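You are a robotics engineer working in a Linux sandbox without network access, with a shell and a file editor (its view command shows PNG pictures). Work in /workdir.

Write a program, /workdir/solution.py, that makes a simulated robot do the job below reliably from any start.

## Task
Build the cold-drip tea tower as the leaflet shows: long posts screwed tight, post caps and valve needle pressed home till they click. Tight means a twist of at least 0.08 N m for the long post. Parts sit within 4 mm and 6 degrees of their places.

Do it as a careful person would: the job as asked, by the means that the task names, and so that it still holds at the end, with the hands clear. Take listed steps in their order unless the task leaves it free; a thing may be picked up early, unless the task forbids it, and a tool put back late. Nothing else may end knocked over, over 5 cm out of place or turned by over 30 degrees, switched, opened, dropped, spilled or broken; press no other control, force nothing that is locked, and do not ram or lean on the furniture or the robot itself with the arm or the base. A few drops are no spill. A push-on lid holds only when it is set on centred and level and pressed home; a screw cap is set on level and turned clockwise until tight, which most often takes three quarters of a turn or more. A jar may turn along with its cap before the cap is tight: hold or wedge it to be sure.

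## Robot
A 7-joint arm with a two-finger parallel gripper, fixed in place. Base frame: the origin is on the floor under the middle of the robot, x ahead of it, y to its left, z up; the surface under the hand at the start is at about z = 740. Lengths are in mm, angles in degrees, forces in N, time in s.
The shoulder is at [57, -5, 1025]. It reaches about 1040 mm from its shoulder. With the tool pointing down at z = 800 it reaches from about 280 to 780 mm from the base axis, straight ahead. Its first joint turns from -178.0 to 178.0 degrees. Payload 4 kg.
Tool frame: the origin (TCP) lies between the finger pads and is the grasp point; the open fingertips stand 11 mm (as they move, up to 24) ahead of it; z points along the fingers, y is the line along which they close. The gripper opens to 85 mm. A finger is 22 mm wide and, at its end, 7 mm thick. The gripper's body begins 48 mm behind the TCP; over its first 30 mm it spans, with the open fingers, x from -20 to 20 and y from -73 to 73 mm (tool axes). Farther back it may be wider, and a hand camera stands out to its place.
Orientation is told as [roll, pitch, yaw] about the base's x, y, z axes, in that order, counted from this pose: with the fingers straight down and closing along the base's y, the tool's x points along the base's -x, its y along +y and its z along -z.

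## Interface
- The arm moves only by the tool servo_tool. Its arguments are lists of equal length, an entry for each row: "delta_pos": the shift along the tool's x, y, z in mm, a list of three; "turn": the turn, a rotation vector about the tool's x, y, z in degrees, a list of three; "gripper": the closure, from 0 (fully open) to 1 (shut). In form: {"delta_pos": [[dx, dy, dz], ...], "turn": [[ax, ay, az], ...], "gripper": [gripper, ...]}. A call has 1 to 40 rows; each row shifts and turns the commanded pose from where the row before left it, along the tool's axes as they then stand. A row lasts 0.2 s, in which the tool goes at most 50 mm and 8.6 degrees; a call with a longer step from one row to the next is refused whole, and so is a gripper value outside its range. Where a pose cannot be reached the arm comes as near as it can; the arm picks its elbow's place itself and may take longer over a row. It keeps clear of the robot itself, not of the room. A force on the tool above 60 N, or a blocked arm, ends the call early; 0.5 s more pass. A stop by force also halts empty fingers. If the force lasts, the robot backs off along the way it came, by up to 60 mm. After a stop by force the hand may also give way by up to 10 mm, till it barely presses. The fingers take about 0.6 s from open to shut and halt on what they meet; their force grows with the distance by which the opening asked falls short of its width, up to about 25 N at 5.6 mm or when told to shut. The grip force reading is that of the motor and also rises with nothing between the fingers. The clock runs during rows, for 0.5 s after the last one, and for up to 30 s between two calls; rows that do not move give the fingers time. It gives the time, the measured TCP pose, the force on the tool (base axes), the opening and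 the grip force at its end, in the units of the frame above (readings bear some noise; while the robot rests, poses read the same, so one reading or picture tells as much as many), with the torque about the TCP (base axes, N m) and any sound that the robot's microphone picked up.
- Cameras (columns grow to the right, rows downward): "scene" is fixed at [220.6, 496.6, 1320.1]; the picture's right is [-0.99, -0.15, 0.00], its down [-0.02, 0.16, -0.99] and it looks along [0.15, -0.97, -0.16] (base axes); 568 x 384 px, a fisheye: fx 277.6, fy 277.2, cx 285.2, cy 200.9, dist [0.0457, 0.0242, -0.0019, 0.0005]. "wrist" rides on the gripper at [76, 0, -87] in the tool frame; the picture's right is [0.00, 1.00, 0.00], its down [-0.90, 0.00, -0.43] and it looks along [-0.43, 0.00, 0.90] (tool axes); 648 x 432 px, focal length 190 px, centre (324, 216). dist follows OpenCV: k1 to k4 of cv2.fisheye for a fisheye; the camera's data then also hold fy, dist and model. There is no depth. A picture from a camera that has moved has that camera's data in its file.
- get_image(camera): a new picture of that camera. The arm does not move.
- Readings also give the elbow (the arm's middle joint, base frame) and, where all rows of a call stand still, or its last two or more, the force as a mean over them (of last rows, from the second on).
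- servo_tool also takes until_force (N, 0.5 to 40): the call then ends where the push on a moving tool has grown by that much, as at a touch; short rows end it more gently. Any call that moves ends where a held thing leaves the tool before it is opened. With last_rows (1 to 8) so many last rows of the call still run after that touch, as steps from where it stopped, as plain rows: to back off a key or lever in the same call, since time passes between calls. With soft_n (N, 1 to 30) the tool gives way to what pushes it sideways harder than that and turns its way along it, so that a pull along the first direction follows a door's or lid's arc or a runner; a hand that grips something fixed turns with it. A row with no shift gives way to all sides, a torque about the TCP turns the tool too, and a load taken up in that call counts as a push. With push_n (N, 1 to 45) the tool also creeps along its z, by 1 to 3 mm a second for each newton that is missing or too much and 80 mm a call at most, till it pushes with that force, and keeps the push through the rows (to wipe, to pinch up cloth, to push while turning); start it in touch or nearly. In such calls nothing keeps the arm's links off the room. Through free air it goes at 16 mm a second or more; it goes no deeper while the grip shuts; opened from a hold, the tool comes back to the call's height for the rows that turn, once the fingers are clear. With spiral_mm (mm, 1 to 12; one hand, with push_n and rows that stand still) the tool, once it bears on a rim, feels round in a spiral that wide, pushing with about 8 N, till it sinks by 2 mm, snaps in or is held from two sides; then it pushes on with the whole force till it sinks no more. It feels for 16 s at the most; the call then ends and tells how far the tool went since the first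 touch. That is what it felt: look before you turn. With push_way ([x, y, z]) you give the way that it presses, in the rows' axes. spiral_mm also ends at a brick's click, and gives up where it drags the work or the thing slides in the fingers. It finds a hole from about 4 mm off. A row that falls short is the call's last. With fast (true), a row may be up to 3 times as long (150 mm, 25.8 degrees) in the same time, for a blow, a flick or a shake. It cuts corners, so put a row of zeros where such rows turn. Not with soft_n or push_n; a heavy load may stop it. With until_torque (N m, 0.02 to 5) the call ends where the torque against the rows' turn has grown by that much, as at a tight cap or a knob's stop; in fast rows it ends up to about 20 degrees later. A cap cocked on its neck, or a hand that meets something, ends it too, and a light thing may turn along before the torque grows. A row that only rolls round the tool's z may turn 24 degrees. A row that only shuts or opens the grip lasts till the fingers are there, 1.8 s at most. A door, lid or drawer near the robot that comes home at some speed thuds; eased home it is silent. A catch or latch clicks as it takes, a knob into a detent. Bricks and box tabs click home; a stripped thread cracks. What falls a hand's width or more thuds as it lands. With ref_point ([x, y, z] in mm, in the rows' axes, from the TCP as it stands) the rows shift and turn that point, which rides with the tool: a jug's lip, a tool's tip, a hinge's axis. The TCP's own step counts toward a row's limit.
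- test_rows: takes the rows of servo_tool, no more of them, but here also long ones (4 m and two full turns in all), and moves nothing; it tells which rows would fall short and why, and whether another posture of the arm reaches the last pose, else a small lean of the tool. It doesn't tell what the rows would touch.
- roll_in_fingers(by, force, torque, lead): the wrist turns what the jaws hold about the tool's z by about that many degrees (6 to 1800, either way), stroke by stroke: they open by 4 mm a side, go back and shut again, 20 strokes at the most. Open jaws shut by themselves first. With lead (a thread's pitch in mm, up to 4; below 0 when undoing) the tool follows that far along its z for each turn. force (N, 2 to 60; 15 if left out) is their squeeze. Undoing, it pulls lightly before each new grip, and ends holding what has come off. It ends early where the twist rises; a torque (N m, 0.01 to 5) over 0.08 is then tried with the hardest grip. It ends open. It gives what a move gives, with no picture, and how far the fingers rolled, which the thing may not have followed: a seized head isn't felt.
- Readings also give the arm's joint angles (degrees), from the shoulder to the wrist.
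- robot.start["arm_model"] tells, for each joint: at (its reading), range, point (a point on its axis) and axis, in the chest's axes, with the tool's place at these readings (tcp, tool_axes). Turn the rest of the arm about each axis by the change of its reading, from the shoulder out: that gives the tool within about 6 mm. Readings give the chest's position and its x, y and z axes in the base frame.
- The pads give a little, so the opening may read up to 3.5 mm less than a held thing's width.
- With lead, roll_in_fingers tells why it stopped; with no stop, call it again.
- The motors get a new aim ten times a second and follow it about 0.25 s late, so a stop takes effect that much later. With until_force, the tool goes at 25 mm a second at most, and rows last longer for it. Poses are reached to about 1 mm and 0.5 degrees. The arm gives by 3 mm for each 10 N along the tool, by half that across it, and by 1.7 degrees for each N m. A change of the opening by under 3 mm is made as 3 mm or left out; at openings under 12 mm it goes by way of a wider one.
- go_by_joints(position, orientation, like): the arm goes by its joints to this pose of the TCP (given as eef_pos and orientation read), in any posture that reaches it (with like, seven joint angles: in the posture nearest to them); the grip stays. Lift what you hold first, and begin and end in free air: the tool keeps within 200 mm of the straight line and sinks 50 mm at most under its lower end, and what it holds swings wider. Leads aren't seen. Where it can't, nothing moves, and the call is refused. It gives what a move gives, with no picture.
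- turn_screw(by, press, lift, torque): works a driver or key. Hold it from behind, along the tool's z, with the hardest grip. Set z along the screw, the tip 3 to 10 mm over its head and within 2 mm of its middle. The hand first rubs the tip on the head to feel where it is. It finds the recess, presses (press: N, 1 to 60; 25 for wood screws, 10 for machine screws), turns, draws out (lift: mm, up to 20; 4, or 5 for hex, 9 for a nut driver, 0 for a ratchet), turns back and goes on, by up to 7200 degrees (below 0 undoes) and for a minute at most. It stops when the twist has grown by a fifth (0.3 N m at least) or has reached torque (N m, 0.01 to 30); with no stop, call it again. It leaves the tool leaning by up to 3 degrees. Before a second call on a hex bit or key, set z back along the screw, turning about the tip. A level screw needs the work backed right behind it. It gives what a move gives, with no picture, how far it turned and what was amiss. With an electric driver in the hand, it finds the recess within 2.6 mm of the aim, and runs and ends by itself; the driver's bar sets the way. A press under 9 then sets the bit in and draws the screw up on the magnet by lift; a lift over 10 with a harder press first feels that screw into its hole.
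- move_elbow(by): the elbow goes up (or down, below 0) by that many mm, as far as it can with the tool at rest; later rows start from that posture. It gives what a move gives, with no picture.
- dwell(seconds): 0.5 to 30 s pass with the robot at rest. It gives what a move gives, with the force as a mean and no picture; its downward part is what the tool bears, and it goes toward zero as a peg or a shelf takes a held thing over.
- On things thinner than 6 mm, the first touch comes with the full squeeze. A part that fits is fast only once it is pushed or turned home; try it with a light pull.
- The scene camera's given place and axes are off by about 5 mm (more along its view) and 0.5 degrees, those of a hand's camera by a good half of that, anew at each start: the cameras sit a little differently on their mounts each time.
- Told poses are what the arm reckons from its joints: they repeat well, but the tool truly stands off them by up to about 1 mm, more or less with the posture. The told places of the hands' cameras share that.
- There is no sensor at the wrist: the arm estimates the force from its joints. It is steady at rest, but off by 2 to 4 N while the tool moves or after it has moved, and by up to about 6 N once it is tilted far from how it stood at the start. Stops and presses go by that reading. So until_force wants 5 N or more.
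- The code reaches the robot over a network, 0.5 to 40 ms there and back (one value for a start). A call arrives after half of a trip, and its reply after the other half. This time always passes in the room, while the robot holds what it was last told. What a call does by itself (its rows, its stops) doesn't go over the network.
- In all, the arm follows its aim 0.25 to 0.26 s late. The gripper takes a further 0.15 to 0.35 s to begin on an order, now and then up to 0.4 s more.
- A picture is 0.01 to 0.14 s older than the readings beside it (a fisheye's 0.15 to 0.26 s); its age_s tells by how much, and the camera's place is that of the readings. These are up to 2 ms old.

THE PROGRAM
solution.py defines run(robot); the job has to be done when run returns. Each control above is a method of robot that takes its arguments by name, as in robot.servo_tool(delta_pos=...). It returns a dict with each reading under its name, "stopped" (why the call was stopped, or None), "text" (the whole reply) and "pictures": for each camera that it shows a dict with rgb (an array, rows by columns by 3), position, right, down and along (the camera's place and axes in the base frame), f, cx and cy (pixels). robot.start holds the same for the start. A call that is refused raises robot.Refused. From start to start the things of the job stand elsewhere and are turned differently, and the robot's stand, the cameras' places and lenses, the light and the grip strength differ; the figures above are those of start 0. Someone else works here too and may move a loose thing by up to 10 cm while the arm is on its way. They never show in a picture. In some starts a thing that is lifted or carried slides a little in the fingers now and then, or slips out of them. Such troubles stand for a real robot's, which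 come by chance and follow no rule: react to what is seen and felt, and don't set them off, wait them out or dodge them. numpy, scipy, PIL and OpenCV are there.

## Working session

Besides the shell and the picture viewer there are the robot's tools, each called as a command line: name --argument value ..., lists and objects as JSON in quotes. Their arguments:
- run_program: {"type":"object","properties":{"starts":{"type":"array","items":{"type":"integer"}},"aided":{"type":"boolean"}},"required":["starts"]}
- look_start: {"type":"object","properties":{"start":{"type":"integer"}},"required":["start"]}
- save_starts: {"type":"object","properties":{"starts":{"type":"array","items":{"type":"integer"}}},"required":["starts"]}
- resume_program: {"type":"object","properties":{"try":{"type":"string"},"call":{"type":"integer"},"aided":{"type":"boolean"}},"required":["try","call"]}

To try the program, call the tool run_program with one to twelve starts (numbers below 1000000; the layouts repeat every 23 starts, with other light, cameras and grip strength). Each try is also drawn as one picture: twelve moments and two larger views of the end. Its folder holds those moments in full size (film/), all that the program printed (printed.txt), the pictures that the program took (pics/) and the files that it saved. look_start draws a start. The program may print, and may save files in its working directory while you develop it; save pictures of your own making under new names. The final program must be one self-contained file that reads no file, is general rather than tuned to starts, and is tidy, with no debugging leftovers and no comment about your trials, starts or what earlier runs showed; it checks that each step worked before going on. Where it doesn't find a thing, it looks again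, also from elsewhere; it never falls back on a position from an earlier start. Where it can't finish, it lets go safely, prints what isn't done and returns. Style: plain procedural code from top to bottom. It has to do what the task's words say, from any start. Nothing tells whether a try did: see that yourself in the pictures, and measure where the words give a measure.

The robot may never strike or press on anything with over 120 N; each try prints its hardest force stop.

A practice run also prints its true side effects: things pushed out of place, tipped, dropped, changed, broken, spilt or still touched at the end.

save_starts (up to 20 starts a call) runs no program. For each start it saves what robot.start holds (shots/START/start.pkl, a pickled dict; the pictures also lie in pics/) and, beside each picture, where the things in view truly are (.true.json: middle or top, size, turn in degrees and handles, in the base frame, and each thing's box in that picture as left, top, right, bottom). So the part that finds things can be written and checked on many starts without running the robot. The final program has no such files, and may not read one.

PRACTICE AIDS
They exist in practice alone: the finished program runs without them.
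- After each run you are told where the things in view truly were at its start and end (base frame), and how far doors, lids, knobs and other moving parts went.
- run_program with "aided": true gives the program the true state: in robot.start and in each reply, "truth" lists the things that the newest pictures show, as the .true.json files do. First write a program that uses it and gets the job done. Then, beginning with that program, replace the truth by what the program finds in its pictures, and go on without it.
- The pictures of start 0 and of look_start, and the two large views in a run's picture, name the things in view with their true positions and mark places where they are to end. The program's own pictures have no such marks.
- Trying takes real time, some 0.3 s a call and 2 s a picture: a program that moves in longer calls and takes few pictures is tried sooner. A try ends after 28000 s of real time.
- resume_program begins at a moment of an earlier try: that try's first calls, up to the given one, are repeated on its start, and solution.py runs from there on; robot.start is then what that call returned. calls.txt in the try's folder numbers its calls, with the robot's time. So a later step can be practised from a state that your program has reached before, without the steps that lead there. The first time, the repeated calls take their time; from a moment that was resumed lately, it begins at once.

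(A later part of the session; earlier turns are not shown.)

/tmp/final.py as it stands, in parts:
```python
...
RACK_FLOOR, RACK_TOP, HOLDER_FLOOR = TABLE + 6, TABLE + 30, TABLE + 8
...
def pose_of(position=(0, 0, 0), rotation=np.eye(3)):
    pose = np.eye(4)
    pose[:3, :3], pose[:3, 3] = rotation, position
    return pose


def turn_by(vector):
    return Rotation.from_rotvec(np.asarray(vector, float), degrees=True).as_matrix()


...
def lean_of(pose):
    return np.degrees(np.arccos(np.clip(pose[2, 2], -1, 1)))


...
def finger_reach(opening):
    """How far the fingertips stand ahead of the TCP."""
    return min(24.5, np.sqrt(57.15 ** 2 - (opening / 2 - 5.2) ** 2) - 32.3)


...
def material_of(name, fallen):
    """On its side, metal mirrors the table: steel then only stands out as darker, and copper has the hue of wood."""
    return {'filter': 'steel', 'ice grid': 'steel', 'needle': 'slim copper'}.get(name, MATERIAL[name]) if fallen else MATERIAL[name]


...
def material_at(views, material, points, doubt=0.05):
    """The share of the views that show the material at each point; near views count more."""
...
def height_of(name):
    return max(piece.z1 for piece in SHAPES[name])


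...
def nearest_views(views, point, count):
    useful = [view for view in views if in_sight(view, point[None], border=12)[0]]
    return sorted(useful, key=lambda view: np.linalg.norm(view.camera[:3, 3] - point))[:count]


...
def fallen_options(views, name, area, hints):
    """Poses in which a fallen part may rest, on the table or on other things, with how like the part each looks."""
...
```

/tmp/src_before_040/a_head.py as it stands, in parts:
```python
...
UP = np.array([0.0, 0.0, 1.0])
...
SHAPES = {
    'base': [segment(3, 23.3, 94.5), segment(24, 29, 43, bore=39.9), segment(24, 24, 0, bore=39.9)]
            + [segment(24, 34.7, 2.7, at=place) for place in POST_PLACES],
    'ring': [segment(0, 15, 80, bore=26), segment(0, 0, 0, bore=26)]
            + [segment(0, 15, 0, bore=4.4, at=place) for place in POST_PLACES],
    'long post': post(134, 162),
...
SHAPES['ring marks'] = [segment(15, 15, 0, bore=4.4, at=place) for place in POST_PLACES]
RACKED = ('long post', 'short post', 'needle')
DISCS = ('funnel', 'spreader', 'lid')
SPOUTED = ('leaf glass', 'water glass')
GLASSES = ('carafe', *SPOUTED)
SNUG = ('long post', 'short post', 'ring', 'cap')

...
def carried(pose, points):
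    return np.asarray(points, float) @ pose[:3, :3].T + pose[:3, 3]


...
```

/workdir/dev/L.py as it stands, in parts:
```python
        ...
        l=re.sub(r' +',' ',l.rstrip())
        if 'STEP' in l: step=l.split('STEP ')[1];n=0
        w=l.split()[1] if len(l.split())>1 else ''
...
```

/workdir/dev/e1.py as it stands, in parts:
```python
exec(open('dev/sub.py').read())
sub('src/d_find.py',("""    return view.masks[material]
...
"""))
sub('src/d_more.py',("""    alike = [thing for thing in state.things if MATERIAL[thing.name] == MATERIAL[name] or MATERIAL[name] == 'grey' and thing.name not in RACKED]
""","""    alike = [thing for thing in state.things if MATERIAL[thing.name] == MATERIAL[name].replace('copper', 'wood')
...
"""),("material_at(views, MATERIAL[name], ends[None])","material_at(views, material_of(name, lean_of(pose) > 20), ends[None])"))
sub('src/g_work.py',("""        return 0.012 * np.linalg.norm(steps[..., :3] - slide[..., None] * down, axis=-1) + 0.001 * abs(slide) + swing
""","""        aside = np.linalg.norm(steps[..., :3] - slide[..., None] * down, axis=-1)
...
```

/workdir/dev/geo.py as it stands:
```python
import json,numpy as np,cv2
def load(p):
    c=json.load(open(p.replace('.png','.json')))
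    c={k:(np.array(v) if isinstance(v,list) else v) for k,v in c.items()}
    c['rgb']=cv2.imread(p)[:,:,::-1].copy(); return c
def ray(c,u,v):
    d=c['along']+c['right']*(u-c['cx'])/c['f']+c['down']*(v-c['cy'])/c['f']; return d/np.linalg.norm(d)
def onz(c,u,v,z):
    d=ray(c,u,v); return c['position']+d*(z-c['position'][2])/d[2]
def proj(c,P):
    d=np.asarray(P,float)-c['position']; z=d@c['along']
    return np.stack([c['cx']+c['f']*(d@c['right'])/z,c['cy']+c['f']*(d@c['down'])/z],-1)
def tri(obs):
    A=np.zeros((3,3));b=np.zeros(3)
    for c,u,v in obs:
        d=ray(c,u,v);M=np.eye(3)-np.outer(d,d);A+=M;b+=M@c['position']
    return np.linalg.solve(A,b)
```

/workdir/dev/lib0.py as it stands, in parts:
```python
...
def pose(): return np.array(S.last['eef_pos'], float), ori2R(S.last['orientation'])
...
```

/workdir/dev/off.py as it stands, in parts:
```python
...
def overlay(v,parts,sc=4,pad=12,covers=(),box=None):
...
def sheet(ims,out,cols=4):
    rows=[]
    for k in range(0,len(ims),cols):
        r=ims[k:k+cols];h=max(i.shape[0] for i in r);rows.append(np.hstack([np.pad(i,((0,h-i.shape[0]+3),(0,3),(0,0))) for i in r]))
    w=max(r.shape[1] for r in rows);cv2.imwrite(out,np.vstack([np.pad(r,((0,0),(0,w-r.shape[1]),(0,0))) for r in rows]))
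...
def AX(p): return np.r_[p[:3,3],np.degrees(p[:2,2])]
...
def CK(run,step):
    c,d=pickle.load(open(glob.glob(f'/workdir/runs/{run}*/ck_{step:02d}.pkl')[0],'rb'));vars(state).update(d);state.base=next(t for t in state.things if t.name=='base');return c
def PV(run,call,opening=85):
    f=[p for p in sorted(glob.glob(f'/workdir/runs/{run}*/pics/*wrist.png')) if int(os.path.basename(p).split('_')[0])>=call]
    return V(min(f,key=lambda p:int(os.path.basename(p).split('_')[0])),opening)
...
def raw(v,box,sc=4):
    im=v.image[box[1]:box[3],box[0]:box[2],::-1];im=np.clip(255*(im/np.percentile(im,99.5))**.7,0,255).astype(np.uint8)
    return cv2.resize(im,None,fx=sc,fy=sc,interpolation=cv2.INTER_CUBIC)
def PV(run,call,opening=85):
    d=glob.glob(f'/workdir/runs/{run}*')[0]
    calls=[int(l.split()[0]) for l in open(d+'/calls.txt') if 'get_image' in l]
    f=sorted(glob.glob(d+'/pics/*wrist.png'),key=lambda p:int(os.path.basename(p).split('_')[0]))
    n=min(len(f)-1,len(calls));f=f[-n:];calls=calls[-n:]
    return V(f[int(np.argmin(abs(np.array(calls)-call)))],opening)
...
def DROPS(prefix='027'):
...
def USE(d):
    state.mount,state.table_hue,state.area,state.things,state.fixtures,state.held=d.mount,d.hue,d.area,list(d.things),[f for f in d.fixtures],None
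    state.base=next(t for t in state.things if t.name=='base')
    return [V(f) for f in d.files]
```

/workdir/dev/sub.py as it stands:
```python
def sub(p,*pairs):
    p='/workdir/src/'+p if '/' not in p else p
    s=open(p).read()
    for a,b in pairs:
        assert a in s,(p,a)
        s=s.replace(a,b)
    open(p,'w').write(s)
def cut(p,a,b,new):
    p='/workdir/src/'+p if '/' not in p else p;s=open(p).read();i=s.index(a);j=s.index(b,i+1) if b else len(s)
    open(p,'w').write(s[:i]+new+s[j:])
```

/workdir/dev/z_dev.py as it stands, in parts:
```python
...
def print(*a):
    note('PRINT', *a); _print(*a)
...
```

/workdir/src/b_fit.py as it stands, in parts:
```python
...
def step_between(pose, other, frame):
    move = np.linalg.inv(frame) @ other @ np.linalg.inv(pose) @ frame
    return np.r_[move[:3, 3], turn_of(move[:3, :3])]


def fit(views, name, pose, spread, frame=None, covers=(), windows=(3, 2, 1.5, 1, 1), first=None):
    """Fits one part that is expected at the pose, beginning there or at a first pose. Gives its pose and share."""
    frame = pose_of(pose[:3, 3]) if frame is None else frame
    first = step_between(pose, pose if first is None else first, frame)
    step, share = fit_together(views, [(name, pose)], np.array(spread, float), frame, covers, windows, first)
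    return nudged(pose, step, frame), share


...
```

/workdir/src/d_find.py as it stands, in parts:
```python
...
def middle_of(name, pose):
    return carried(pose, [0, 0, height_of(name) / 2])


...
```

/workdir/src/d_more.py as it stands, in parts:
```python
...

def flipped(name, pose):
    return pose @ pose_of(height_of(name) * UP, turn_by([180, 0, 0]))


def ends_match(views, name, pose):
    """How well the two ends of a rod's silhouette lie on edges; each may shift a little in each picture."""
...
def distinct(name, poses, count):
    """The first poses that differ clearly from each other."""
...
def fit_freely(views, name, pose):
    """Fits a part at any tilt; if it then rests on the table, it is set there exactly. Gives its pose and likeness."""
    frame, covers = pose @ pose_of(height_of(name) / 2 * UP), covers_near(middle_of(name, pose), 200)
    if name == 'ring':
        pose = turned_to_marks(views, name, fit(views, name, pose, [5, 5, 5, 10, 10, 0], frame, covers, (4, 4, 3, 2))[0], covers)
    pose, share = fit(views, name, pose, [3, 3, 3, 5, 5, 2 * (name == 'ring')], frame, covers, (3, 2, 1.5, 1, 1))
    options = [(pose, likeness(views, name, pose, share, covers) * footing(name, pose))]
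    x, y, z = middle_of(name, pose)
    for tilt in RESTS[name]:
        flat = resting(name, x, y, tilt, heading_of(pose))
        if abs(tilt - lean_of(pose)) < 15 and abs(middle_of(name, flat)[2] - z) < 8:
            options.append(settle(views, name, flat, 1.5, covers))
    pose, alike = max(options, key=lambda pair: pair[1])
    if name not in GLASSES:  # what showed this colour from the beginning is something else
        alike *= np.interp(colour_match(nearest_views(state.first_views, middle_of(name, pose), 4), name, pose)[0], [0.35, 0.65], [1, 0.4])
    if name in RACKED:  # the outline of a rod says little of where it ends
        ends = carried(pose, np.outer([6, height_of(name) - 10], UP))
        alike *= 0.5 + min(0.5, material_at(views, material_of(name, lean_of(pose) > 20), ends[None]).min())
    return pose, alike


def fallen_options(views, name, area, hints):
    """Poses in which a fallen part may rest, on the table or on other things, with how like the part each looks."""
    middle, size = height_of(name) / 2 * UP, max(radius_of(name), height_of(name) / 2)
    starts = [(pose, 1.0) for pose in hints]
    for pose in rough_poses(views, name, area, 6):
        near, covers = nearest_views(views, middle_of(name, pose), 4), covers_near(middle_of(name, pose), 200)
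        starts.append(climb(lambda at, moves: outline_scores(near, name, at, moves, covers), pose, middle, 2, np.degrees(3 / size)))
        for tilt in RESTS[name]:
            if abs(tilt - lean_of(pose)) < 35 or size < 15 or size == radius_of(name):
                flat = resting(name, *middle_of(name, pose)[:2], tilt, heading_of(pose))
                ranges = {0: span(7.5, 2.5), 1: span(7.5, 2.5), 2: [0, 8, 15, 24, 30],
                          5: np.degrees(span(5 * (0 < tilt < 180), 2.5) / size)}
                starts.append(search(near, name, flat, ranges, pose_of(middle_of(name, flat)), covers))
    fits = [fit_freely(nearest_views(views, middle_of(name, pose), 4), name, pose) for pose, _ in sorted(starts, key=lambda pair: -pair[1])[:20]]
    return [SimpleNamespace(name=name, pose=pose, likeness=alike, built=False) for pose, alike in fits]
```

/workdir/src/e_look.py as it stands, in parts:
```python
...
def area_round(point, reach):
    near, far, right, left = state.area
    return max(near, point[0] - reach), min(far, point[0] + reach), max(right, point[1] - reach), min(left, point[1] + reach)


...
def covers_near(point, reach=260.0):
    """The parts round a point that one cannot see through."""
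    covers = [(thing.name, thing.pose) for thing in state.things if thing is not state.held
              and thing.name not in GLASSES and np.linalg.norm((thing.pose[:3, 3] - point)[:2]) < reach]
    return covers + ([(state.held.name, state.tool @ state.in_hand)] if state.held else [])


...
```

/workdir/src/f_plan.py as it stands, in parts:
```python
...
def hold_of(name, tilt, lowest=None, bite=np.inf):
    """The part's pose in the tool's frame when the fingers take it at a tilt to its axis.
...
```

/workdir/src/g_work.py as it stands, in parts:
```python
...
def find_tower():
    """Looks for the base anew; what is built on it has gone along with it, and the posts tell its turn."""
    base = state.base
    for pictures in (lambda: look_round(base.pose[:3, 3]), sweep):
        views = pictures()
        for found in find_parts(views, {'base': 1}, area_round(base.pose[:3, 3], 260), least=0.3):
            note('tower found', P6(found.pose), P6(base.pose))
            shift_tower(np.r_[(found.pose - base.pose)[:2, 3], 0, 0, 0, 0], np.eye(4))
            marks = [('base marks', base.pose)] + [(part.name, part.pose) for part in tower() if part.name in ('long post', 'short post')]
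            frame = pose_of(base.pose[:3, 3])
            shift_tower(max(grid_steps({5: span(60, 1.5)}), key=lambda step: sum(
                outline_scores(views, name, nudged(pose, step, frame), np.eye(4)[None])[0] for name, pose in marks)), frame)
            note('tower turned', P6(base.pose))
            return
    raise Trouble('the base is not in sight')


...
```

```bash
cd /workdir && sed -i "s/if 'STEP' in l:/if '] STEP ' in l:/" dev/L.py && python dev/L.py 061_start15[234] | cut -c1-190; sed -n '/STEP 2 /,/STEP 3/p' runs/061_start139/log.txt | head -30 | cut -c1-170; cat > dev/q.py <<'E'
exec(open('dev/off.py').read())
run='061_start139'
CK(run,0)
ims=[]
v=PV(run,76,7.5)
hold=min((hold_of('long post',s) for s in (10,-10)),key=lambda h:lean_of(v.tool@h))
pads=v.tool@pose_of([0,0,finger_reach(8)-4],turn_by([0, np.degrees(np.arctan2(-v.tool[2, 0], -v.tool[2, 2])), 0]))
for s in range(32,58,2):
    p=v.tool@hold@pose_of([0,0,-s])
    q,sh=fit([v],'long post',p,[0.8,0.4,0.01,0.2,2,0],pads,windows=(1.5,1,1))
    print(s,round(sh,2),step_between(v.tool@hold,q,pads))
    if s in (36,44,50): ims.append(overlay(v,[('long post',q)],sc=6,box=(300,180,350,290)))
ims.append(raw(v,(300,180,350,290),6))
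for c in (224,226,235):
    v=PV(run,c,16);ims.append(raw(v,(274,60,374,300),2.75))
sheet(ims,'v/a.png',4)
E
python dev/q.py
```

```text
== 061_start152
   13 cap | [379] STOP stopped in row 7: the held thing left the tool; the commanded pose is now the measured one
   13 cap | [379] PRINT Trouble: the cap slipped out of the fingers
   13 cap | [397] guess cap [ 544. -214. 750.] 0 0.98
   13 cap | [397] found again [('cap', array([ 544., -214., 750.]), 0, 0, 1.0)]
   13 cap | [409] held [-0.27 0.12 -0.21 -0. 0.02 -0. ] 0.42 free [ 0. 0.09 -0.96 -0.01 0.3 -0. ] 0.49 SLID
   14 cap | [442] held [-0.43 0. -0.32 0.01 0.02 -0. ] 0.54 free [ 0.06 -0.08 -1.44 0. 0.67 0. ] 0.67 SLID
   19 lid | [574] PRINT Trouble: the lid is not where it was
   19 lid | [592] guess lid [ 349. -133. 749.] 0 0.98
   19 lid | [592] found again [('lid', array([ 348., -132., 749.]), 0, 164, 0.99)]
   19 lid | [627] PRINT END done 20 cpu 74 time 1233.2 MB 355
== 061_start153
   4 funnel | [166] seated [-0.35 0.17] 0.81 off seat [-2.47 -0.88]
   13 cap | [366] held [-0.1 0.14 -0.1 0. 0.01 0. ] 0.35 free [-0.24 0.11 0.32 -0. -2.5 0. ] 0.38
   15 cap | [419] held [ 0.17 0.01 0.16 0.01 -0.06 0. ] 0.36 free [-0.07 -0.13 0.78 -0. -1.26 0. ] 0.42
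   17 needle | [467] held [0.49 0.2 0.38 0. 0.04 0. ] 0.68 free [-0.02 0.23 1.34 0.03 0.46 -0. ] 0.75 SLID
   19 lid | [534] PRINT END done 20 cpu 50 time 1073.8 MB 365
== 061_start154
   3 carafe | [162] held [-0.55 0.09 -0.66 -0.02 -0.33 0. ] 0.36 free [-0.43 0.07 -0.78 -0.03 -0.46 0. ] 0.35
   6 leaf glass | [248] tower [-0.32 0.25 0.4 0.06 -0.04 0.17] 0.46
   13 cap | [411] held [-0.35 -0.08 -0.25 0.01 0.03 -0. ] 0.22 free [-0.19 0.09 -3.08 -0. -1.94 0. ] 0.67 SLID
   14 cap | [439] held [-0.85 0.27 -0.57 -0. -0.01 0. ] 0.35 free [-0.14 0.04 -2.68 -0. -1.3 0. ] 0.56 SLID
   15 cap | [465] held [-0.79 -0.18 -0.52 -0. -0. -0. ] 0.4 free [-0.36 -0.09 -1.99 -0.01 -4.47 -0. ] 0.71 SLID
   17 needle | [532] seated [-1.04 0.76] 0.75 off seat [ 2.33 -0.22]
   19 lid | [579] PRINT END done 20 cpu 50 time 1127.2 MB 363
[205] STEP 2 long post
[205]   way [626.12 581.26 750.43 -34.37 -44.04] merit -7.95 open 34 tilt 56.0 terms [ 45.14 734.16 788.55   7.61   1.04 -21.23]
[208]   hover [-0.1  -0.06 -0.  ] 0.68
[211]   close [-0.35 -0.84 -0.  ] 0.94 off [ 1.7   0.64 -0.01 -0.09 -0.08 -0.22]
[213]   width 15.6
[213]   in hand [-0.91  0.   -0.18 -0.   -0.02 -0.  ]
[216]   held [ 0.36 -0.14 -0.1   0.01  0.13 -0.  ] 0.87 free [-0.03 -0.14 -2.01  0.01  0.09 -0.  ] 0.93
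[224]   held [ 0.06  0.58  0.13 -0.18  0.05 -0.  ] 0.65 free [-0.01  0.64  0.3  -0.26 -0.07 -0.  ] 0.72
[224]     SLID
[224]   tower [ 0.34 -0.55 -0.69 -0.24 -0.1   0.37] 0.76
[226]   held [-0.04 -0.15 -0.09 -0.01 -0.03  0.  ] 0.36 free [-0.01 -0.27 -7.33  0.01 -0.13  0.  ] 0.44
[226]   tower [-0.12 -0.03 -0.6  -0.19 -0.06  0.01] 0.77
[229]     at 14 [ 0.07  0.32 -0.1  -0.07  0.17  0.17]
[232]     short -5.87 [-0.01  0.96] [2.8, 0.2, 19.0] [0.15, 0.17, 0.13]
[235]   held [ 0.01 -0.21  0.01  0.03  0.    0.  ] 0.19 free [ -0.02  -0.41 -11.72   0.02  -0.25   0.  ] 0.35
[235]     SLID
[235]   tower [-0.03  0.24 -0.63 -0.2  -0.01 -0.07] 0.79
[239]     at 14 [-0.45 -0.07  0.43 -0.14  0.1   0.15]
[242]     short 6.14 [0.3  0.18] [1.4, -1.0, 4.6] [-0.12, 0.06, 0.07]
[244]     SOUND heard: thud
[251]   faint long post 0.0
[251] gone ['long post'] 0.01
[251] PRINT Trouble: the long post is not where it was
[268]   guess long post [741.  90. 748.] 90 0.41
[268] found again [('long post', array([741.,  89., 748.]), 90, -119, 0.48)]
[268]   way [779.98 160.3  747.94 -27.68 -50.17] merit -9.21 open 34 tilt 56.0 terms [   7.26  684.81  767.9  -126.15   27.45  -20.06]
[276]   hover [-0.58  0.6  -0.  ] 0.72
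[281]   close [ 0.16 -0.24 -0.  ] 0.87 off [-0.67  0.13  0.9  -0.16  0.19  0.17]
[283]   width 15.6
[283]   in hand [ 1.27  0.   -0.59 -0.    0.1   0.  ]
32 0.51 [-1.15 -0.58 31.99  0.03 -1.09  0.  ]
34 0.47 [-0.64 -0.56 33.99  0.11 -1.11  0.  ]
36 0.48 [-0.31 -0.61 36.    0.16 -0.66  0.  ]
38 0.49 [-0.65 -0.6  38.    0.2  -0.25  0.  ]
40 0.55 [ 0.57 -0.77 39.99  0.31  1.11  0.  ]
42 0.48 [-0.97 -0.58 41.99  0.12 -1.22  0.  ]
44 0.45 [-0.74 -0.65 44.    0.2  -0.1   0.  ]
46 0.53 [ 0.65 -0.77 46.    0.34  0.71  0.  ]
48 0.53 [ 0.01 -0.8  47.99  0.32  0.96  0.  ]
50 0.68 [ 1.15 -0.76 50.    0.39  0.08  0.  ]
52 0.69 [ 0.49 -0.71 52.    0.39  0.3   0.  ]
54 0.69 [-0.18 -0.7  54.    0.37  0.5   0.  ]
56 0.63 [-0.86 -0.7  56.    0.34  0.69  0.  ]
```

View /workdir/v/a.png

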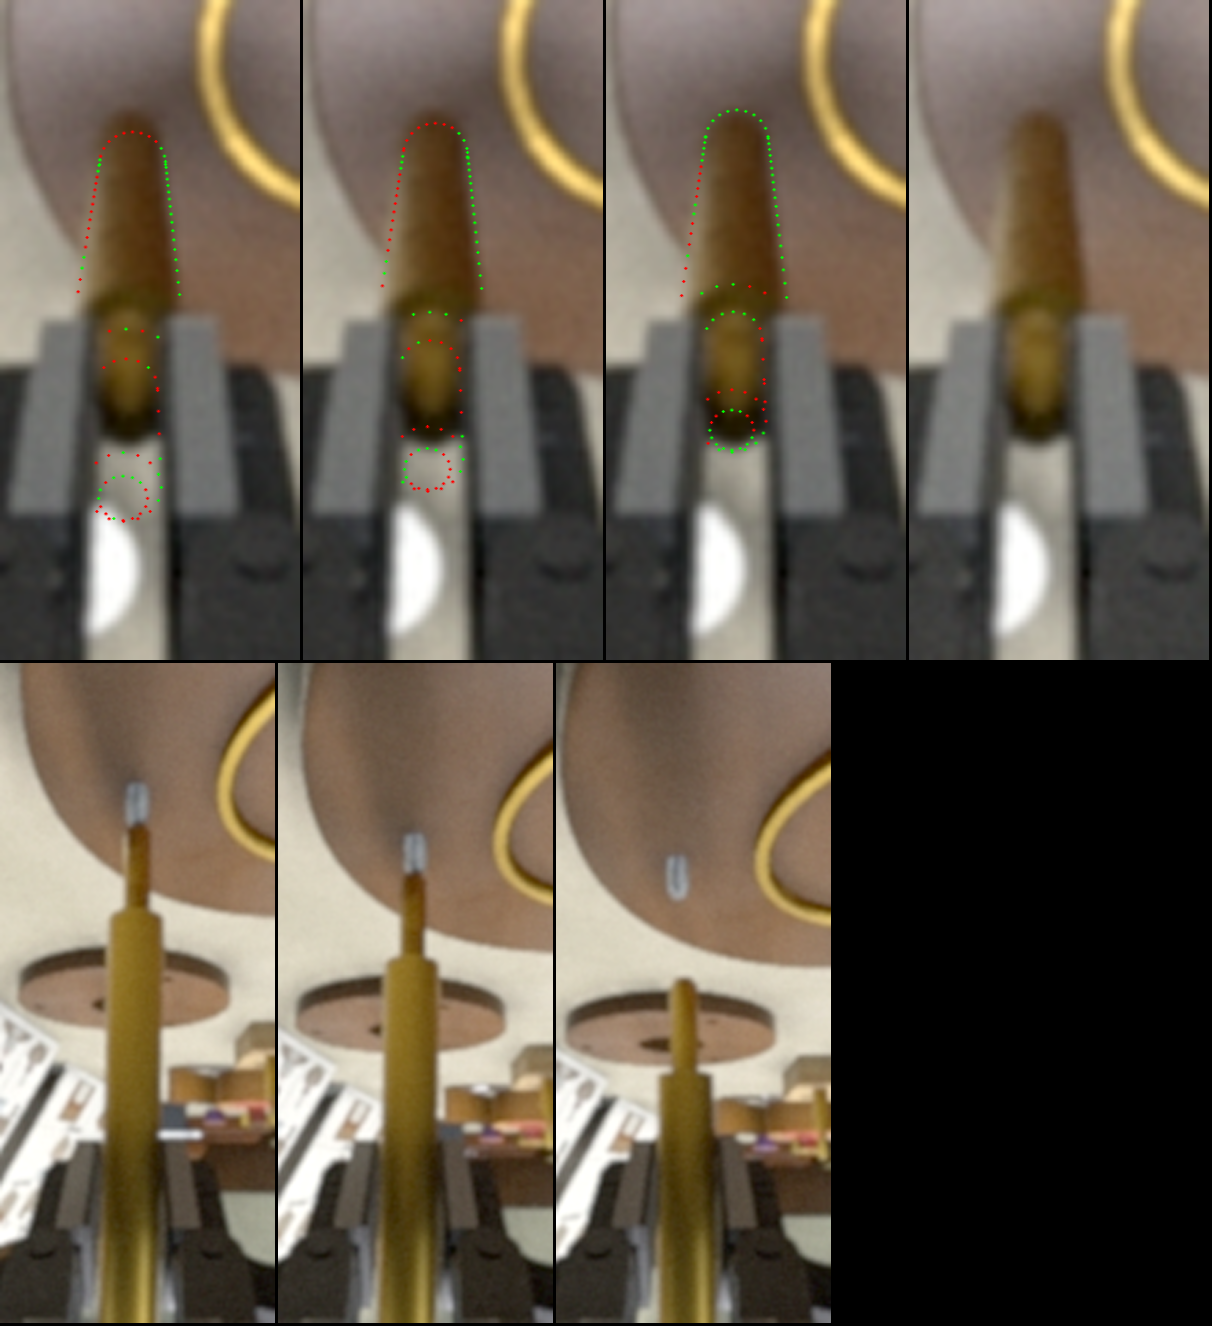

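```bash
cd /workdir && grep -n "^def likeness" -A22 src/d_find.py; grep -n "^def find_parts" -A42 src/d_find.py; cat > dev/q.py <<'E'
exec(open('dev/off.py').read())
D=[d for d in DROPS('061_start139')]
ims=[]
for d in D:
    views=USE(d);print(d.call,AX(d.guess.pose))
    mid=d.at[:3,3]
    o=fallen_options(views,'long post',area_round(mid,110),[d.guess.pose])
    o.sort(key=lambda x:-x.likeness)
    for x in o[:8]: print('  ',middle_of('long post',x.pose),x.pose[:3,2],round(x.likeness,2))
    if d is D[0]:
      for v in views:
        ims.append(overlay(v,[('long post',o[0].pose)],sc=420,pad=40))
sheet(ims,'v/a.png',2)
E
python dev/q.py
```

```text
197:def likeness(views, name, pose, share, covers=()):
198-    """How like the part the pictures look at the pose, from 0 to 1; share tells of its outline.
199-
200-    Glass and bare steel show weaker outlines, and glass loses its hue in front of wood.
201-    """
202-    inside, outside, wood = colour_match(views, name, pose, covers)
203-    faint = material_of(name, lean_of(pose) > 20) in ('glass', 'steel')
204-    due = max(0.3, 0.9 - wood) if name in GLASSES else 0.6
205-    return min(1.0, share * (1.5 if faint else 1)) * min(1.0, inside / due) * (1 - 0.8 * outside)
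206-
207-
208-def turned_to_marks(views, name, pose, covers=()):
209-    """Turns the base or a ring about its axis till its three studs or holes lie on those in the pictures."""
210-    tries = [pose @ standing(0, 0, 0, yaw) for yaw in range(-60, 60, 12)]
211-    return max((search(views, name + ' marks', pose, {5: span(6, 0.5)}, pose, covers) for pose in tries), key=lambda pair: pair[1])[0]
212-
213-
214-def settle(views, name, pose, reach, covers=()):
215-    """Fits a part that rests about at the pose. Gives the pose and how like the part it looks, from 0 to 1."""
216-    frame = pose_of(middle_of(name, pose))
217-    pose, _ = search(views, name, pose, {0: span(reach, 1.5), 1: span(reach, 1.5)}, frame, covers)
218-    on_side = 10 < lean_of(pose) < 170
219-    pose, share = fit(views, name, pose, np.array([3, 3, 0, 0, 0, 3 if on_side else 0]), frame, covers, (2, 1.5, 1))
260:def find_parts(views, wanted, area, known=(), least=0.47, hints=None):
261-    """The best-looking set of parts in the area (x from, x to, y from, y to); wanted gives the count for each name.
262-
263-    With a list of hints, which are poses worth a try, the parts may also have fallen.
264-    """
265-    xs, ys = np.arange(*area[:2], CELL), np.arange(*area[2:], CELL)
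266-    points = plane(xs, ys, TABLE + 30)
267-    backs = [thing for thing in state.fixtures if thing.name in ('wall', 'leaflet')]
268-    gap = np.min([np.minimum(distance_to(thing, points), distance_to(thing, points + [0, 0, 130]) + 30) for thing in backs], 0)
269-    layers, chosen = {}, []
270-    options = [option for name in wanted for option in candidates(views, name, xs, ys, gap > min(radius_of(name), 28), layers)]
271-    if hints is not None:
272-        options += [option for name in wanted for option in fallen_options(views, name, area, hints)]
273-    for option in sorted(options, key=lambda option: -option.likeness):
274-        hinted = any(abs(option.pose - hint)[:3, 3].max() < 7 and option.pose[:3, 2] @ hint[:3, 2] > 0.98 for hint in hints or ())
275-        if (option.likeness > least and sum(part.name == option.name for part in chosen) < wanted[option.name]
276-                and not any(overlap(option, part) for part in [*chosen, *known] if not (hinted and part.built))
277-                and all(distance_to(thing, carried(option.pose, body_points(option.name))).min() > -12 for thing in backs)):
278-            chosen.append(option)
279-    return chosen
280-
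281-
282-def find_leaflets(views, near, far, right):
283-    """The leaflets' stands, as slabs that lean back from where the bare table ends."""
284-    xs, ys = np.arange(near + 300, far, CELL), np.arange(right, 900, CELL)
285-    points = plane(xs, ys, TABLE + 4)
286-    taken = ~bare_table(views, points)
287-    for thing in state.things:
288-        taken &= distance_to(thing, points) > 12
289-    taken = cv2.morphologyEx(taken.astype(np.uint8), cv2.MORPH_OPEN, np.ones((33, 33)), borderValue=0)
290-    slabs = []
291-    for first in range(0, len(ys), 15):
292-        rows = np.flatnonzero(taken[:, first:first + 15].any(1))
293-        if len(rows):
294-            pose = pose_of([xs[rows[0]], ys[first] + 21, TABLE], turn_by([0, 30, 0])) @ pose_of([60, 0, 155])
295-            slabs.append(box('leaflet', pose, [60, 23, 160]))
296-    return slabs
297-
298-
299-def find_other_things(views, area):
300-    """Whatever else covers the table, as boxes: the pale wooden rack and holder are low, the rest may be higher."""
301-    xs, ys = np.arange(area[0] + 20, area[1], CELL), np.arange(*area[2:], CELL)
302-    points = plane(xs, ys, TABLE + 10)
156 [625.77 581.37 750.93 -34.16 -44.2 ]
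   [577.52 518.99 768.39] [-0.6  -0.77  0.22] 0.46
   [577.53 519.   768.37] [-0.6  -0.77  0.22] 0.45
   [577.51 519.01 768.44] [-0.6  -0.77  0.22] 0.45
   [577.55 519.02 768.57] [-0.6  -0.77  0.22] 0.45
   [577.58 519.02 768.39] [-0.6  -0.77  0.22] 0.44
   [580.93 522.93 767.03] [ 0.61  0.76 -0.2 ] 0.36
   [581.19 523.33 766.59] [ 0.61  0.77 -0.2 ] 0.35
   [575.62 522.44 753.83] [0.67 0.74 0.01] 0.28
268 [779.87 160.84 747.94 -27.5  -50.26]
   [740.85  89.38 747.94] [-0.48 -0.88 -0.  ] 0.48
   [740.86  89.38 747.94] [-0.48 -0.88 -0.  ] 0.48
   [740.85  89.38 747.94] [-0.48 -0.88 -0.  ] 0.47
   [740.85  89.37 747.94] [-0.48 -0.88 -0.  ] 0.47
   [740.85  89.38 747.94] [-0.48 -0.88 -0.  ] 0.47
   [740.85  89.38 747.94] [-0.48 -0.88 -0.  ] 0.47
   [740.85  89.38 747.94] [-0.48 -0.88 -0.  ] 0.47
   [741.84  92.15 747.94] [0.47 0.88 0.  ] 0.28
```

View /workdir/v/a.png

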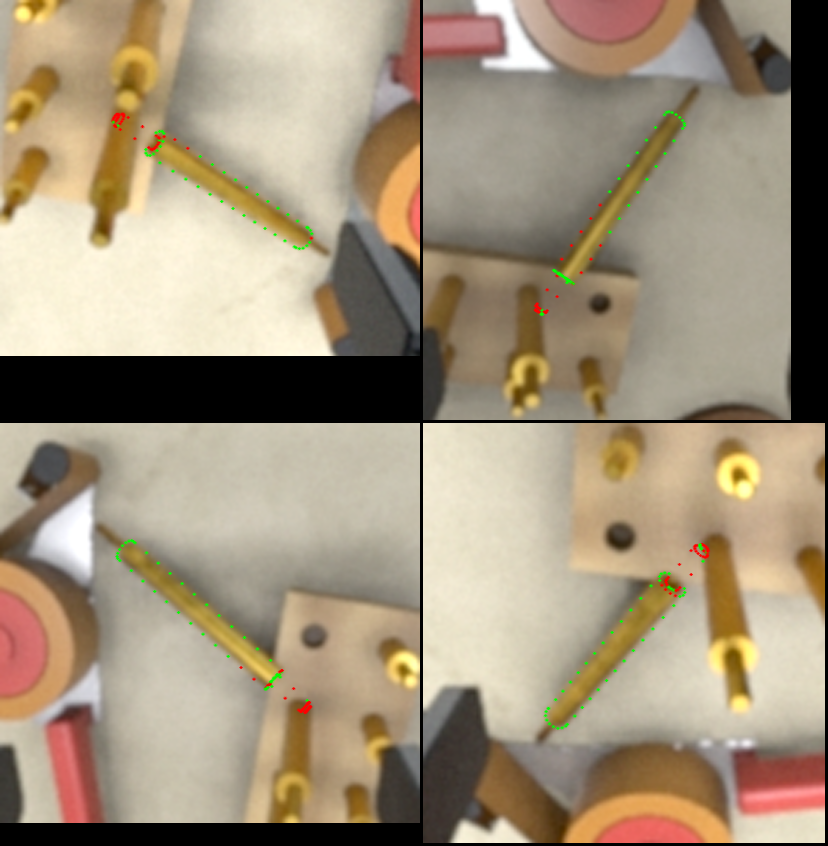

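```bash
cd /workdir && cat > dev/e.py <<'E'
exec(open('dev/sub.py').read())
sub('src/d_more.py',
("""def flipped(name, pose):
    return pose @ pose_of(height_of(name) * UP, turn_by([180, 0, 0]))
""","""def flipped(name, pose):
    \"\"\"The part end over end in the same place; a post keeps the place of its shaft.\"\"\"
    length = SHAPES[name][0].z1 if name in POSTS else height_of(name)
    return pose @ pose_of(length * UP, turn_by([180, 0, 0]))
"""),
("""    fits = [fit_freely(nearest_views(views, middle_of(name, pose), 4), name, pose) for pose, _ in sorted(starts, key=lambda pair: -pair[1])[:20]]
""","""    fits = [fit_freely(views, name, pose) for pose, _ in sorted(starts, key=lambda pair: -pair[1])[:20]]
    if name in POSTS:
        best = distinct(name, [pose for pose, _ in sorted(fits, key=lambda pair: -pair[1])], 4)
        fits += [fit_freely(views, name, flipped(name, pose)) for pose in best]
"""),
("""    frame, covers = pose @ pose_of(height_of(name) / 2 * UP), covers_near(middle_of(name, pose), 200)
""","""    frame, covers = pose @ pose_of(height_of(name) / 2 * UP), covers_near(middle_of(name, pose), 200)
    views = nearest_views(views, middle_of(name, pose), 4)
"""))
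sub('src/a_head.py',("""RACKED = ('long post', 'short post', 'needle')
""","""POSTS = ('long post', 'short post')
RACKED = (*POSTS, 'needle')
"""),("SNUG = ('long post', 'short post', 'ring', 'cap')","SNUG = (*POSTS, 'ring', 'cap')"))
sub('src/g_work.py',("if part.name in ('long post', 'short post')]","if part.name in POSTS]"))
E
python dev/e.py; cat > dev/q.py <<'E'
exec(open('dev/off.py').read())
D=[d for p in ('061','058','050','049','048','04[0-7]','03') for d in DROPS(p) if 'post' in d.name and d.guess.likeness>.25]
seen=set()
for d in D:
    key=(d.run,tuple((d.at[:3,3]/20).round()))
    if key in seen: continue
    seen.add(key)
    views=USE(d);mid=d.at[:3,3];n=d.name
    o=fallen_options(views,n,area_round(mid,110),[d.guess.pose])
    o.sort(key=lambda x:-x.likeness);b=o[0]
    r=[x for x in o if x.pose[:3,2]@b.pose[:3,2]<-.9]
    sh=[fit(views,n,p,[1,1,1,1,1,0],p)[1] for p in (b.pose,flipped(n,b.pose))]
    ends=carried(b.pose, np.outer([6, height_of(n) - 10], UP))
    print(d.run,d.call,n,middle_of(n,b.pose).round(),round(lean_of(b.pose)),'best %.2f'%b.likeness,'flipped %.2f'%(r[0].likeness if r else 0),'shares',np.array(sh),'ends',material_at(views, material_of(n, lean_of(b.pose) > 20), ends[None])[0],'same as guess',b.pose[:3,2]@d.guess.pose[:3,2]>0,flush=True)
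E
python dev/q.py
```

```text
061_start139 156 long post [578. 519. 768.] 77 best 0.46 flipped 0.38 shares [0.56 0.82] ends [0.99 0.25] same as guess True
061_start139 268 long post [741.  89. 748.] 90 best 0.48 flipped 0.28 shares [0.62 0.5 ] ends [0.99 0.26] same as guess True
058_start135 280 short post [402. 487. 792.] 0 best 0.38 flipped 0.35 shares [0.85 0.58] ends [0.01 0.99] same as guess True
058_start135 353 short post [352. 483. 792.] 0 best 0.39 flipped 0.34 shares [0.85 0.55] ends [0.   0.99] same as guess True
058_start136 293 short post [474. 416. 792.] 0 best 0.48 flipped 0.38 shares [0.87 0.57] ends [0.11 0.99] same as guess True
058_start138 117 long post [526. 394. 827.] 0 best 0.67 flipped 0.37 shares [0.91 0.7 ] ends [0.32 0.99] same as guess True
058_start139 132 long post [483. 106. 848.] 0 best 0.59 flipped 0.35 shares [0.79 0.68] ends [0.95 0.99] same as guess True
058_start140 119 long post [519. 369. 827.] 0 best 0.66 flipped 0.35 shares [0.88 0.67] ends [0.3  0.99] same as guess True
058_start141 92 long post [542. 378. 827.] 0 best 0.54 flipped 0.39 shares [0.87 0.73] ends [0.21 0.99] same as guess True
058_start142 102 long post [500. 581. 748.] 90 best 0.82 flipped 0.37 shares [0.82 0.59] ends [0.79 0.5 ] same as guess True
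058_start142 495 short post [597. 402. 792.] 0 best 0.48 flipped 0.33 shares [0.86 0.6 ] ends [0.1  0.99] same as guess True
058_start143 370 short post [591. 240. 786.] 0 best 0.83 flipped 0.11 shares [0.84 0.77] ends [0.99 0.99] same as guess True
058_start144 288 short post [516. 285. 748.] 90 best 0.55 flipped 0.27 shares [0.54 0.43] ends [0.72 0.6 ] same as guess True
050_start125 404 short post [537. 400. 792.] 0 best 0.40 flipped 0.36 shares [0.88 0.59] ends [0.   0.99] same as guess True
050_start128 314 short post [534. 328. 786.] 0 best 0.83 flipped 0.11 shares [0.84 0.77] ends [0.99 0.99] same as guess True
050_start131 103 long post [609. 341. 773.] 112 best 0.73 flipped 0.26 shares [0.81 0.59] ends [0.98 0.71] same as guess True
049_start112 310 short post [416. 371. 801.] 0 best 0.78 flipped 0.21 shares [0.83 0.73] ends [0.99 0.99] same as guess True
049_start112 339 short post [491. 347. 786.] 0 best 0.84 flipped 0.12 shares [0.83 0.82] ends [0.99 0.99] same as guess True
048_start104 90 long post [449. 369. 827.] 0 best 0.78 flipped 0.46 shares [0.86 0.66] ends [0.65 0.99] same as guess True
033_start74 79 long post [624. 501. 748.] 90 best 0.83 flipped 0.49 shares [0.84 0.64] ends [0.74 0.84] same as guess True
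034_start73 417 short post [320. -64. 959.] 0 best 0.16 flipped 0.10 shares [0.81 0.67] ends [0.57 0.98] same as guess False
034_start74 89 long post [605. 398. 821.] 180 best 0.26 flipped 0.25 shares [0.62 0.47] ends [0.   0.62] same as guess False
034_start74 375 short post [501. 360. 792.] 1 best 0.20 flipped 0.16 shares [0.47 0.49] ends [0.14 0.25] same as guess True
034_start75 66 long post [502. 362. 828.] 0 best 0.28 flipped 0.25 shares [0.63 0.65] ends [0.35 0.  ] same as guess True
034_start76 331 short post [507. 130. 785.] 0 best 0.10 flipped 0.04 shares [0.32 0.56] ends [0.99 0.  ] same as guess True
034_start76 373 short post [507. 129. 786.] 0 best 0.09 flipped 0.04 shares [0.3  0.56] ends [0.99 0.  ] same as guess True
034_start76 580 short post [634. 248. 933.] 135 best 0.01 flipped 0.01 shares [0.37 0.36] ends [0. 0.] same as guess False
034_start76 703 short post [605. 327. 778.] 90 best 0.50 flipped 0.35 shares [0.54 0.48] ends [0.5  0.74] same as guess True
034_start76 817 short post [607. 324. 778.] 90 best 0.67 flipped 0.36 shares [0.73 0.52] ends [0.74 0.99] same as guess True
034_start76 868 short post [600. 164. 748.] 90 best 0.77 flipped 0.31 shares [0.78 0.58] ends [0.75 0.68] same as guess True
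035_start79 334 short post [585. 408. 792.] 1 best 0.53 flipped 0.35 shares [0.84 0.6 ] ends [0.19 0.99] same as guess True
035_start81 90 long post [516. 304. 821.] 52 best 0.66 flipped 0.51 shares [0.76 0.76] ends [0.98 0.85] same as guess True
035_start81 140 long post [509. 281. 775.] 113 best 0.77 flipped 0.26 shares [0.87 0.59] ends [0.91 0.93] same as guess True
035_start82 67 long post [496. 551. 828.] 0 best 0.71 flipped 0.53 shares [0.82 0.67] ends [0.6  0.99] same as guess True
035_start82 129 long post [461. 583. 836.] 30 best 0.69 flipped 0.52 shares [0.74 0.72] ends [0.99 0.99] same as guess True
035_start82 490 short post [434. 407. 748.] 90 best 0.70 flipped 0.44 shares [0.61 0.57] ends [0.99 0.67] same as guess False
035_start84 91 long post [585. 364. 778.] 90 best 0.65 flipped 0.41 shares [0.73 0.61] ends [0.98 0.6 ] same as guess True
039_start67 307 short post [474. 416. 792.] 0 best 0.42 flipped 0.31 shares [0.86 0.54] ends [0.05 0.99] same as guess True
039_start67 358 short post [580. 237. 786.] 0 best 0.81 flipped 0.14 shares [0.83 0.79] ends [0.99 0.99] same as guess True
039_start68 418 short post [431. 311. 790.] 175 best 0.43 flipped 0.40 shares [0.49 0.4 ] ends [0.67 0.44] same as guess False
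039_start71 353 short post [603. 311. 779.] 90 best 0.73 flipped 0.38 shares [0.78 0.58] ends [0.98 0.96] same as guess True
039_start74 91 long post [555. 403. 828.] 0 best 0.82 flipped 0.52 shares [0.89 0.64] ends [0.64 0.99] same as guess True
039_start74 141 long post [605. 399. 827.] 0 best 0.82 flipped 0.54 shares [0.91 0.7 ] ends [0.86 0.99] same as guess True
```

```bash
cd /workdir && cat > dev/e.py <<'E'
exec(open('dev/sub.py').read())
sub('src/d_more.py',
('''def flipped(name, pose):
    """The part end over end in the same place; a post keeps the place of its shaft."""
    length = SHAPES[name][0].z1 if name in POSTS else height_of(name)
    return pose @ pose_of(length * UP, turn_by([180, 0, 0]))
''','''def body_length(name):
    """A part's length, without the pin that a post has."""
    return SHAPES[name][0].z1 if name in POSTS else height_of(name)


def flipped(name, pose):
    return pose @ pose_of(body_length(name) * UP, turn_by([180, 0, 0]))
'''),
("np.outer([6, height_of(name) - 10], UP)","np.outer([6, body_length(name) - 8], UP)"))
E
python dev/e.py; sed -i 's/height_of(n) - 10/body_length(n) - 8/' dev/q.py; python dev/q.py | awk '{$1=$1};1' | cut -c1-150 | grep -v "\] 0 best 0.[5-9]"
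```

```text
061_start139 156 long post [594. 540. 762.] 103 best 0.76 flipped 0.62 shares [0.81 0.57] ends [0.99 0.99] same as guess False
061_start139 268 long post [741. 89. 748.] 90 best 0.63 flipped 0.49 shares [0.62 0.5 ] ends [0.99 0.99] same as guess True
058_start135 280 short post [402. 487. 789.] 179 best 0.51 flipped 0.41 shares [0.55 0.46] ends [0.99 0.99] same as guess False
058_start135 353 short post [352. 482. 789.] 175 best 0.50 flipped 0.40 shares [0.53 0.43] ends [0.61 0.99] same as guess False
058_start136 293 short post [474. 416. 792.] 0 best 0.48 flipped 0.47 shares [0.87 0.57] ends [0.11 0.99] same as guess True
058_start141 92 long post [542. 378. 821.] 180 best 0.57 flipped 0.54 shares [0.66 0.52] ends [0.99 0.99] same as guess False
058_start142 102 long post [500. 581. 748.] 90 best 0.82 flipped 0.58 shares [0.82 0.59] ends [0.79 0.96] same as guess True
058_start142 495 short post [597. 402. 792.] 0 best 0.48 flipped 0.44 shares [0.86 0.6 ] ends [0.1 0.99] same as guess True
058_start144 288 short post [516. 285. 748.] 90 best 0.55 flipped 0.40 shares [0.54 0.43] ends [0.72 0.93] same as guess True
050_start125 404 short post [538. 402. 790.] 174 best 0.41 flipped 0.40 shares [0.45 0.38] ends [0.68 0.99] same as guess False
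050_start131 103 long post [609. 341. 773.] 112 best 0.73 flipped 0.52 shares [0.81 0.59] ends [0.98 0.99] same as guess True
033_start74 79 long post [624. 501. 748.] 90 best 0.83 flipped 0.63 shares [0.84 0.64] ends [0.74 0.97] same as guess True
034_start73 417 short post [320. -64. 959.] 0 best 0.16 flipped 0.13 shares [0.81 0.67] ends [0.57 0.77] same as guess False
034_start74 89 long post [605. 398. 827.] 0 best 0.49 flipped 0.26 shares [0.54 0.62] ends [0.87 0.74] same as guess True
034_start74 375 short post [501. 360. 792.] 1 best 0.20 flipped 0.16 shares [0.47 0.49] ends [0.14 0.25] same as guess True
034_start75 66 long post [502. 362. 828.] 0 best 0.48 flipped 0.25 shares [0.63 0.65] ends [0.35 0.99] same as guess True
034_start76 331 short post [507. 130. 785.] 0 best 0.10 flipped 0.04 shares [0.32 0.56] ends [0.99 0. ] same as guess True
034_start76 373 short post [507. 129. 786.] 0 best 0.09 flipped 0.04 shares [0.3 0.56] ends [0.99 0. ] same as guess True
034_start76 580 short post [634. 248. 933.] 135 best 0.01 flipped 0.01 shares [0.37 0.36] ends [0. 0.] same as guess False
034_start76 703 short post [605. 327. 778.] 90 best 0.50 flipped 0.43 shares [0.54 0.48] ends [0.5 0.98] same as guess True
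034_start76 817 short post [607. 324. 778.] 90 best 0.67 flipped 0.47 shares [0.73 0.52] ends [0.74 0.63] same as guess True
034_start76 868 short post [600. 164. 748.] 90 best 0.77 flipped 0.57 shares [0.78 0.58] ends [0.75 0.89] same as guess True
035_start79 334 short post [585. 408. 792.] 1 best 0.53 flipped 0.44 shares [0.84 0.6 ] ends [0.19 0.99] same as guess True
035_start81 90 long post [516. 304. 821.] 52 best 0.66 flipped 0.64 shares [0.76 0.76] ends [0.98 0.99] same as guess True
035_start81 140 long post [509. 281. 775.] 113 best 0.77 flipped 0.51 shares [0.87 0.59] ends [0.91 0.97] same as guess True
035_start82 129 long post [461. 583. 836.] 30 best 0.69 flipped 0.65 shares [0.74 0.72] ends [0.99 0.99] same as guess True
035_start82 490 short post [434. 407. 748.] 90 best 0.70 flipped 0.59 shares [0.61 0.57] ends [0.99 0.99] same as guess False
035_start84 91 long post [585. 364. 778.] 90 best 0.65 flipped 0.54 shares [0.73 0.61] ends [0.98 0.97] same as guess True
039_start67 307 short post [475. 416. 789.] 177 best 0.47 flipped 0.42 shares [0.52 0.46] ends [0.83 0.99] same as guess False
039_start68 418 short post [431. 311. 790.] 175 best 0.47 flipped 0.41 shares [0.54 0.44] ends [0.75 0.99] same as guess False
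039_start71 353 short post [603. 311. 779.] 90 best 0.73 flipped 0.53 shares [0.78 0.58] ends [0.98 0.98] same as guess True
```

```bash
cd /workdir && cat > dev/e.py <<'E'
exec(open('dev/sub.py').read())
sub('src/d_more.py',
("""    if name in RACKED:  # the outline of a rod says little of where it ends
        ends = carried(pose, np.outer([6, body_length(name) - 8], UP))
""","""    if name in RACKED:  # the outline of a rod says little of where it ends; its foot may be hidden in the rack
        hidden = max(0, RACK_TOP + 8 - pose[2, 3]) if lean_of(pose) < 10 else 0
        ends = carried(pose, np.outer([6 + hidden, body_length(name) - 8], UP))
"""))
E
python dev/e.py; python dev/q.py | awk '{$1=$1};1' | cut -c1-120 | grep -v "\] 0 best 0.[6-9]" | grep -v "\] 90 best 0.[6-9].*True"; grep -n "^def overlap" -A12 src/d_find.py
```

```text
061_start139 156 long post [594. 540. 762.] 103 best 0.76 flipped 0.62 shares [0.81 0.57] ends [0.99 0.99] same as guess
061_start139 268 long post [741. 89. 748.] 90 best 0.63 flipped 0.49 shares [0.62 0.5 ] ends [0.99 0.99] same as guess T
058_start139 132 long post [483. 106. 848.] 0 best 0.59 flipped 0.50 shares [0.79 0.68] ends [0.95 0.99] same as guess T
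058_start142 102 long post [500. 581. 748.] 90 best 0.82 flipped 0.58 shares [0.82 0.59] ends [0.79 0.96] same as guess 
058_start144 288 short post [516. 285. 748.] 90 best 0.55 flipped 0.40 shares [0.54 0.43] ends [0.72 0.93] same as guess
050_start131 103 long post [609. 341. 773.] 112 best 0.73 flipped 0.52 shares [0.81 0.59] ends [0.98 0.99] same as guess
033_start74 79 long post [624. 501. 748.] 90 best 0.83 flipped 0.63 shares [0.84 0.64] ends [0.74 0.97] same as guess Tr
034_start73 417 short post [320. -64. 959.] 0 best 0.16 flipped 0.13 shares [0.81 0.67] ends [0.57 0.77] same as guess F
034_start74 89 long post [605. 398. 827.] 0 best 0.49 flipped 0.26 shares [0.54 0.62] ends [0.87 0.74] same as guess Tru
034_start74 375 short post [501. 360. 788.] 3 best 0.23 flipped 0.16 shares [0.5 0.43] ends [0. 0.27] same as guess True
034_start75 66 long post [502. 362. 828.] 0 best 0.57 flipped 0.25 shares [0.63 0.65] ends [0.35 0.99] same as guess Tru
034_start76 331 short post [507. 130. 785.] 0 best 0.10 flipped 0.04 shares [0.32 0.56] ends [0.99 0. ] same as guess Tr
034_start76 373 short post [507. 129. 786.] 0 best 0.09 flipped 0.04 shares [0.3 0.56] ends [0.99 0. ] same as guess Tru
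034_start76 580 short post [634. 248. 933.] 135 best 0.01 flipped 0.01 shares [0.37 0.36] ends [0. 0.] same as guess Fal
034_start76 703 short post [605. 327. 778.] 90 best 0.50 flipped 0.43 shares [0.54 0.48] ends [0.5 0.98] same as guess T
034_start76 817 short post [607. 324. 778.] 90 best 0.67 flipped 0.47 shares [0.73 0.52] ends [0.74 0.63] same as guess 
034_start76 868 short post [600. 164. 748.] 90 best 0.77 flipped 0.57 shares [0.78 0.58] ends [0.75 0.89] same as guess 
035_start79 334 short post [585. 408. 792.] 1 best 0.76 flipped 0.44 shares [0.84 0.6 ] ends [0.19 0.99] same as guess T
035_start81 90 long post [516. 304. 821.] 52 best 0.66 flipped 0.64 shares [0.76 0.76] ends [0.98 0.99] same as guess Tr
035_start81 140 long post [509. 281. 775.] 113 best 0.77 flipped 0.51 shares [0.87 0.59] ends [0.91 0.97] same as guess 
035_start82 129 long post [461. 583. 836.] 30 best 0.69 flipped 0.65 shares [0.74 0.72] ends [0.99 0.99] same as guess T
035_start82 490 short post [434. 407. 748.] 90 best 0.70 flipped 0.59 shares [0.61 0.57] ends [0.99 0.99] same as guess 
035_start84 91 long post [585. 364. 778.] 90 best 0.65 flipped 0.54 shares [0.73 0.61] ends [0.98 0.97] same as guess Tr
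039_start71 353 short post [603. 311. 779.] 90 best 0.73 flipped 0.53 shares [0.78 0.58] ends [0.98 0.98] same as guess 
255:def overlap(one, other):
256-    return min(distance_to(a, carried(b.pose, np.r_[body_points(b.name), [[0, 0, height_of(b.name) / 2]]])).min()
257-               for a, b in ((one, other), (other, one))) < 1
258-
259-
260-def find_parts(views, wanted, area, known=(), least=0.47, hints=None):
261-    """The best-looking set of parts in the area (x from, x to, y from, y to); wanted gives the count for each name.
262-
263-    With a list of hints, which are poses worth a try, the parts may also have fallen.
264-    """
265-    xs, ys = np.arange(*area[:2], CELL), np.arange(*area[2:], CELL)
266-    points = plane(xs, ys, TABLE + 30)
267-    backs = [thing for thing in state.fixtures if thing.name in ('wall', 'leaflet')]
```

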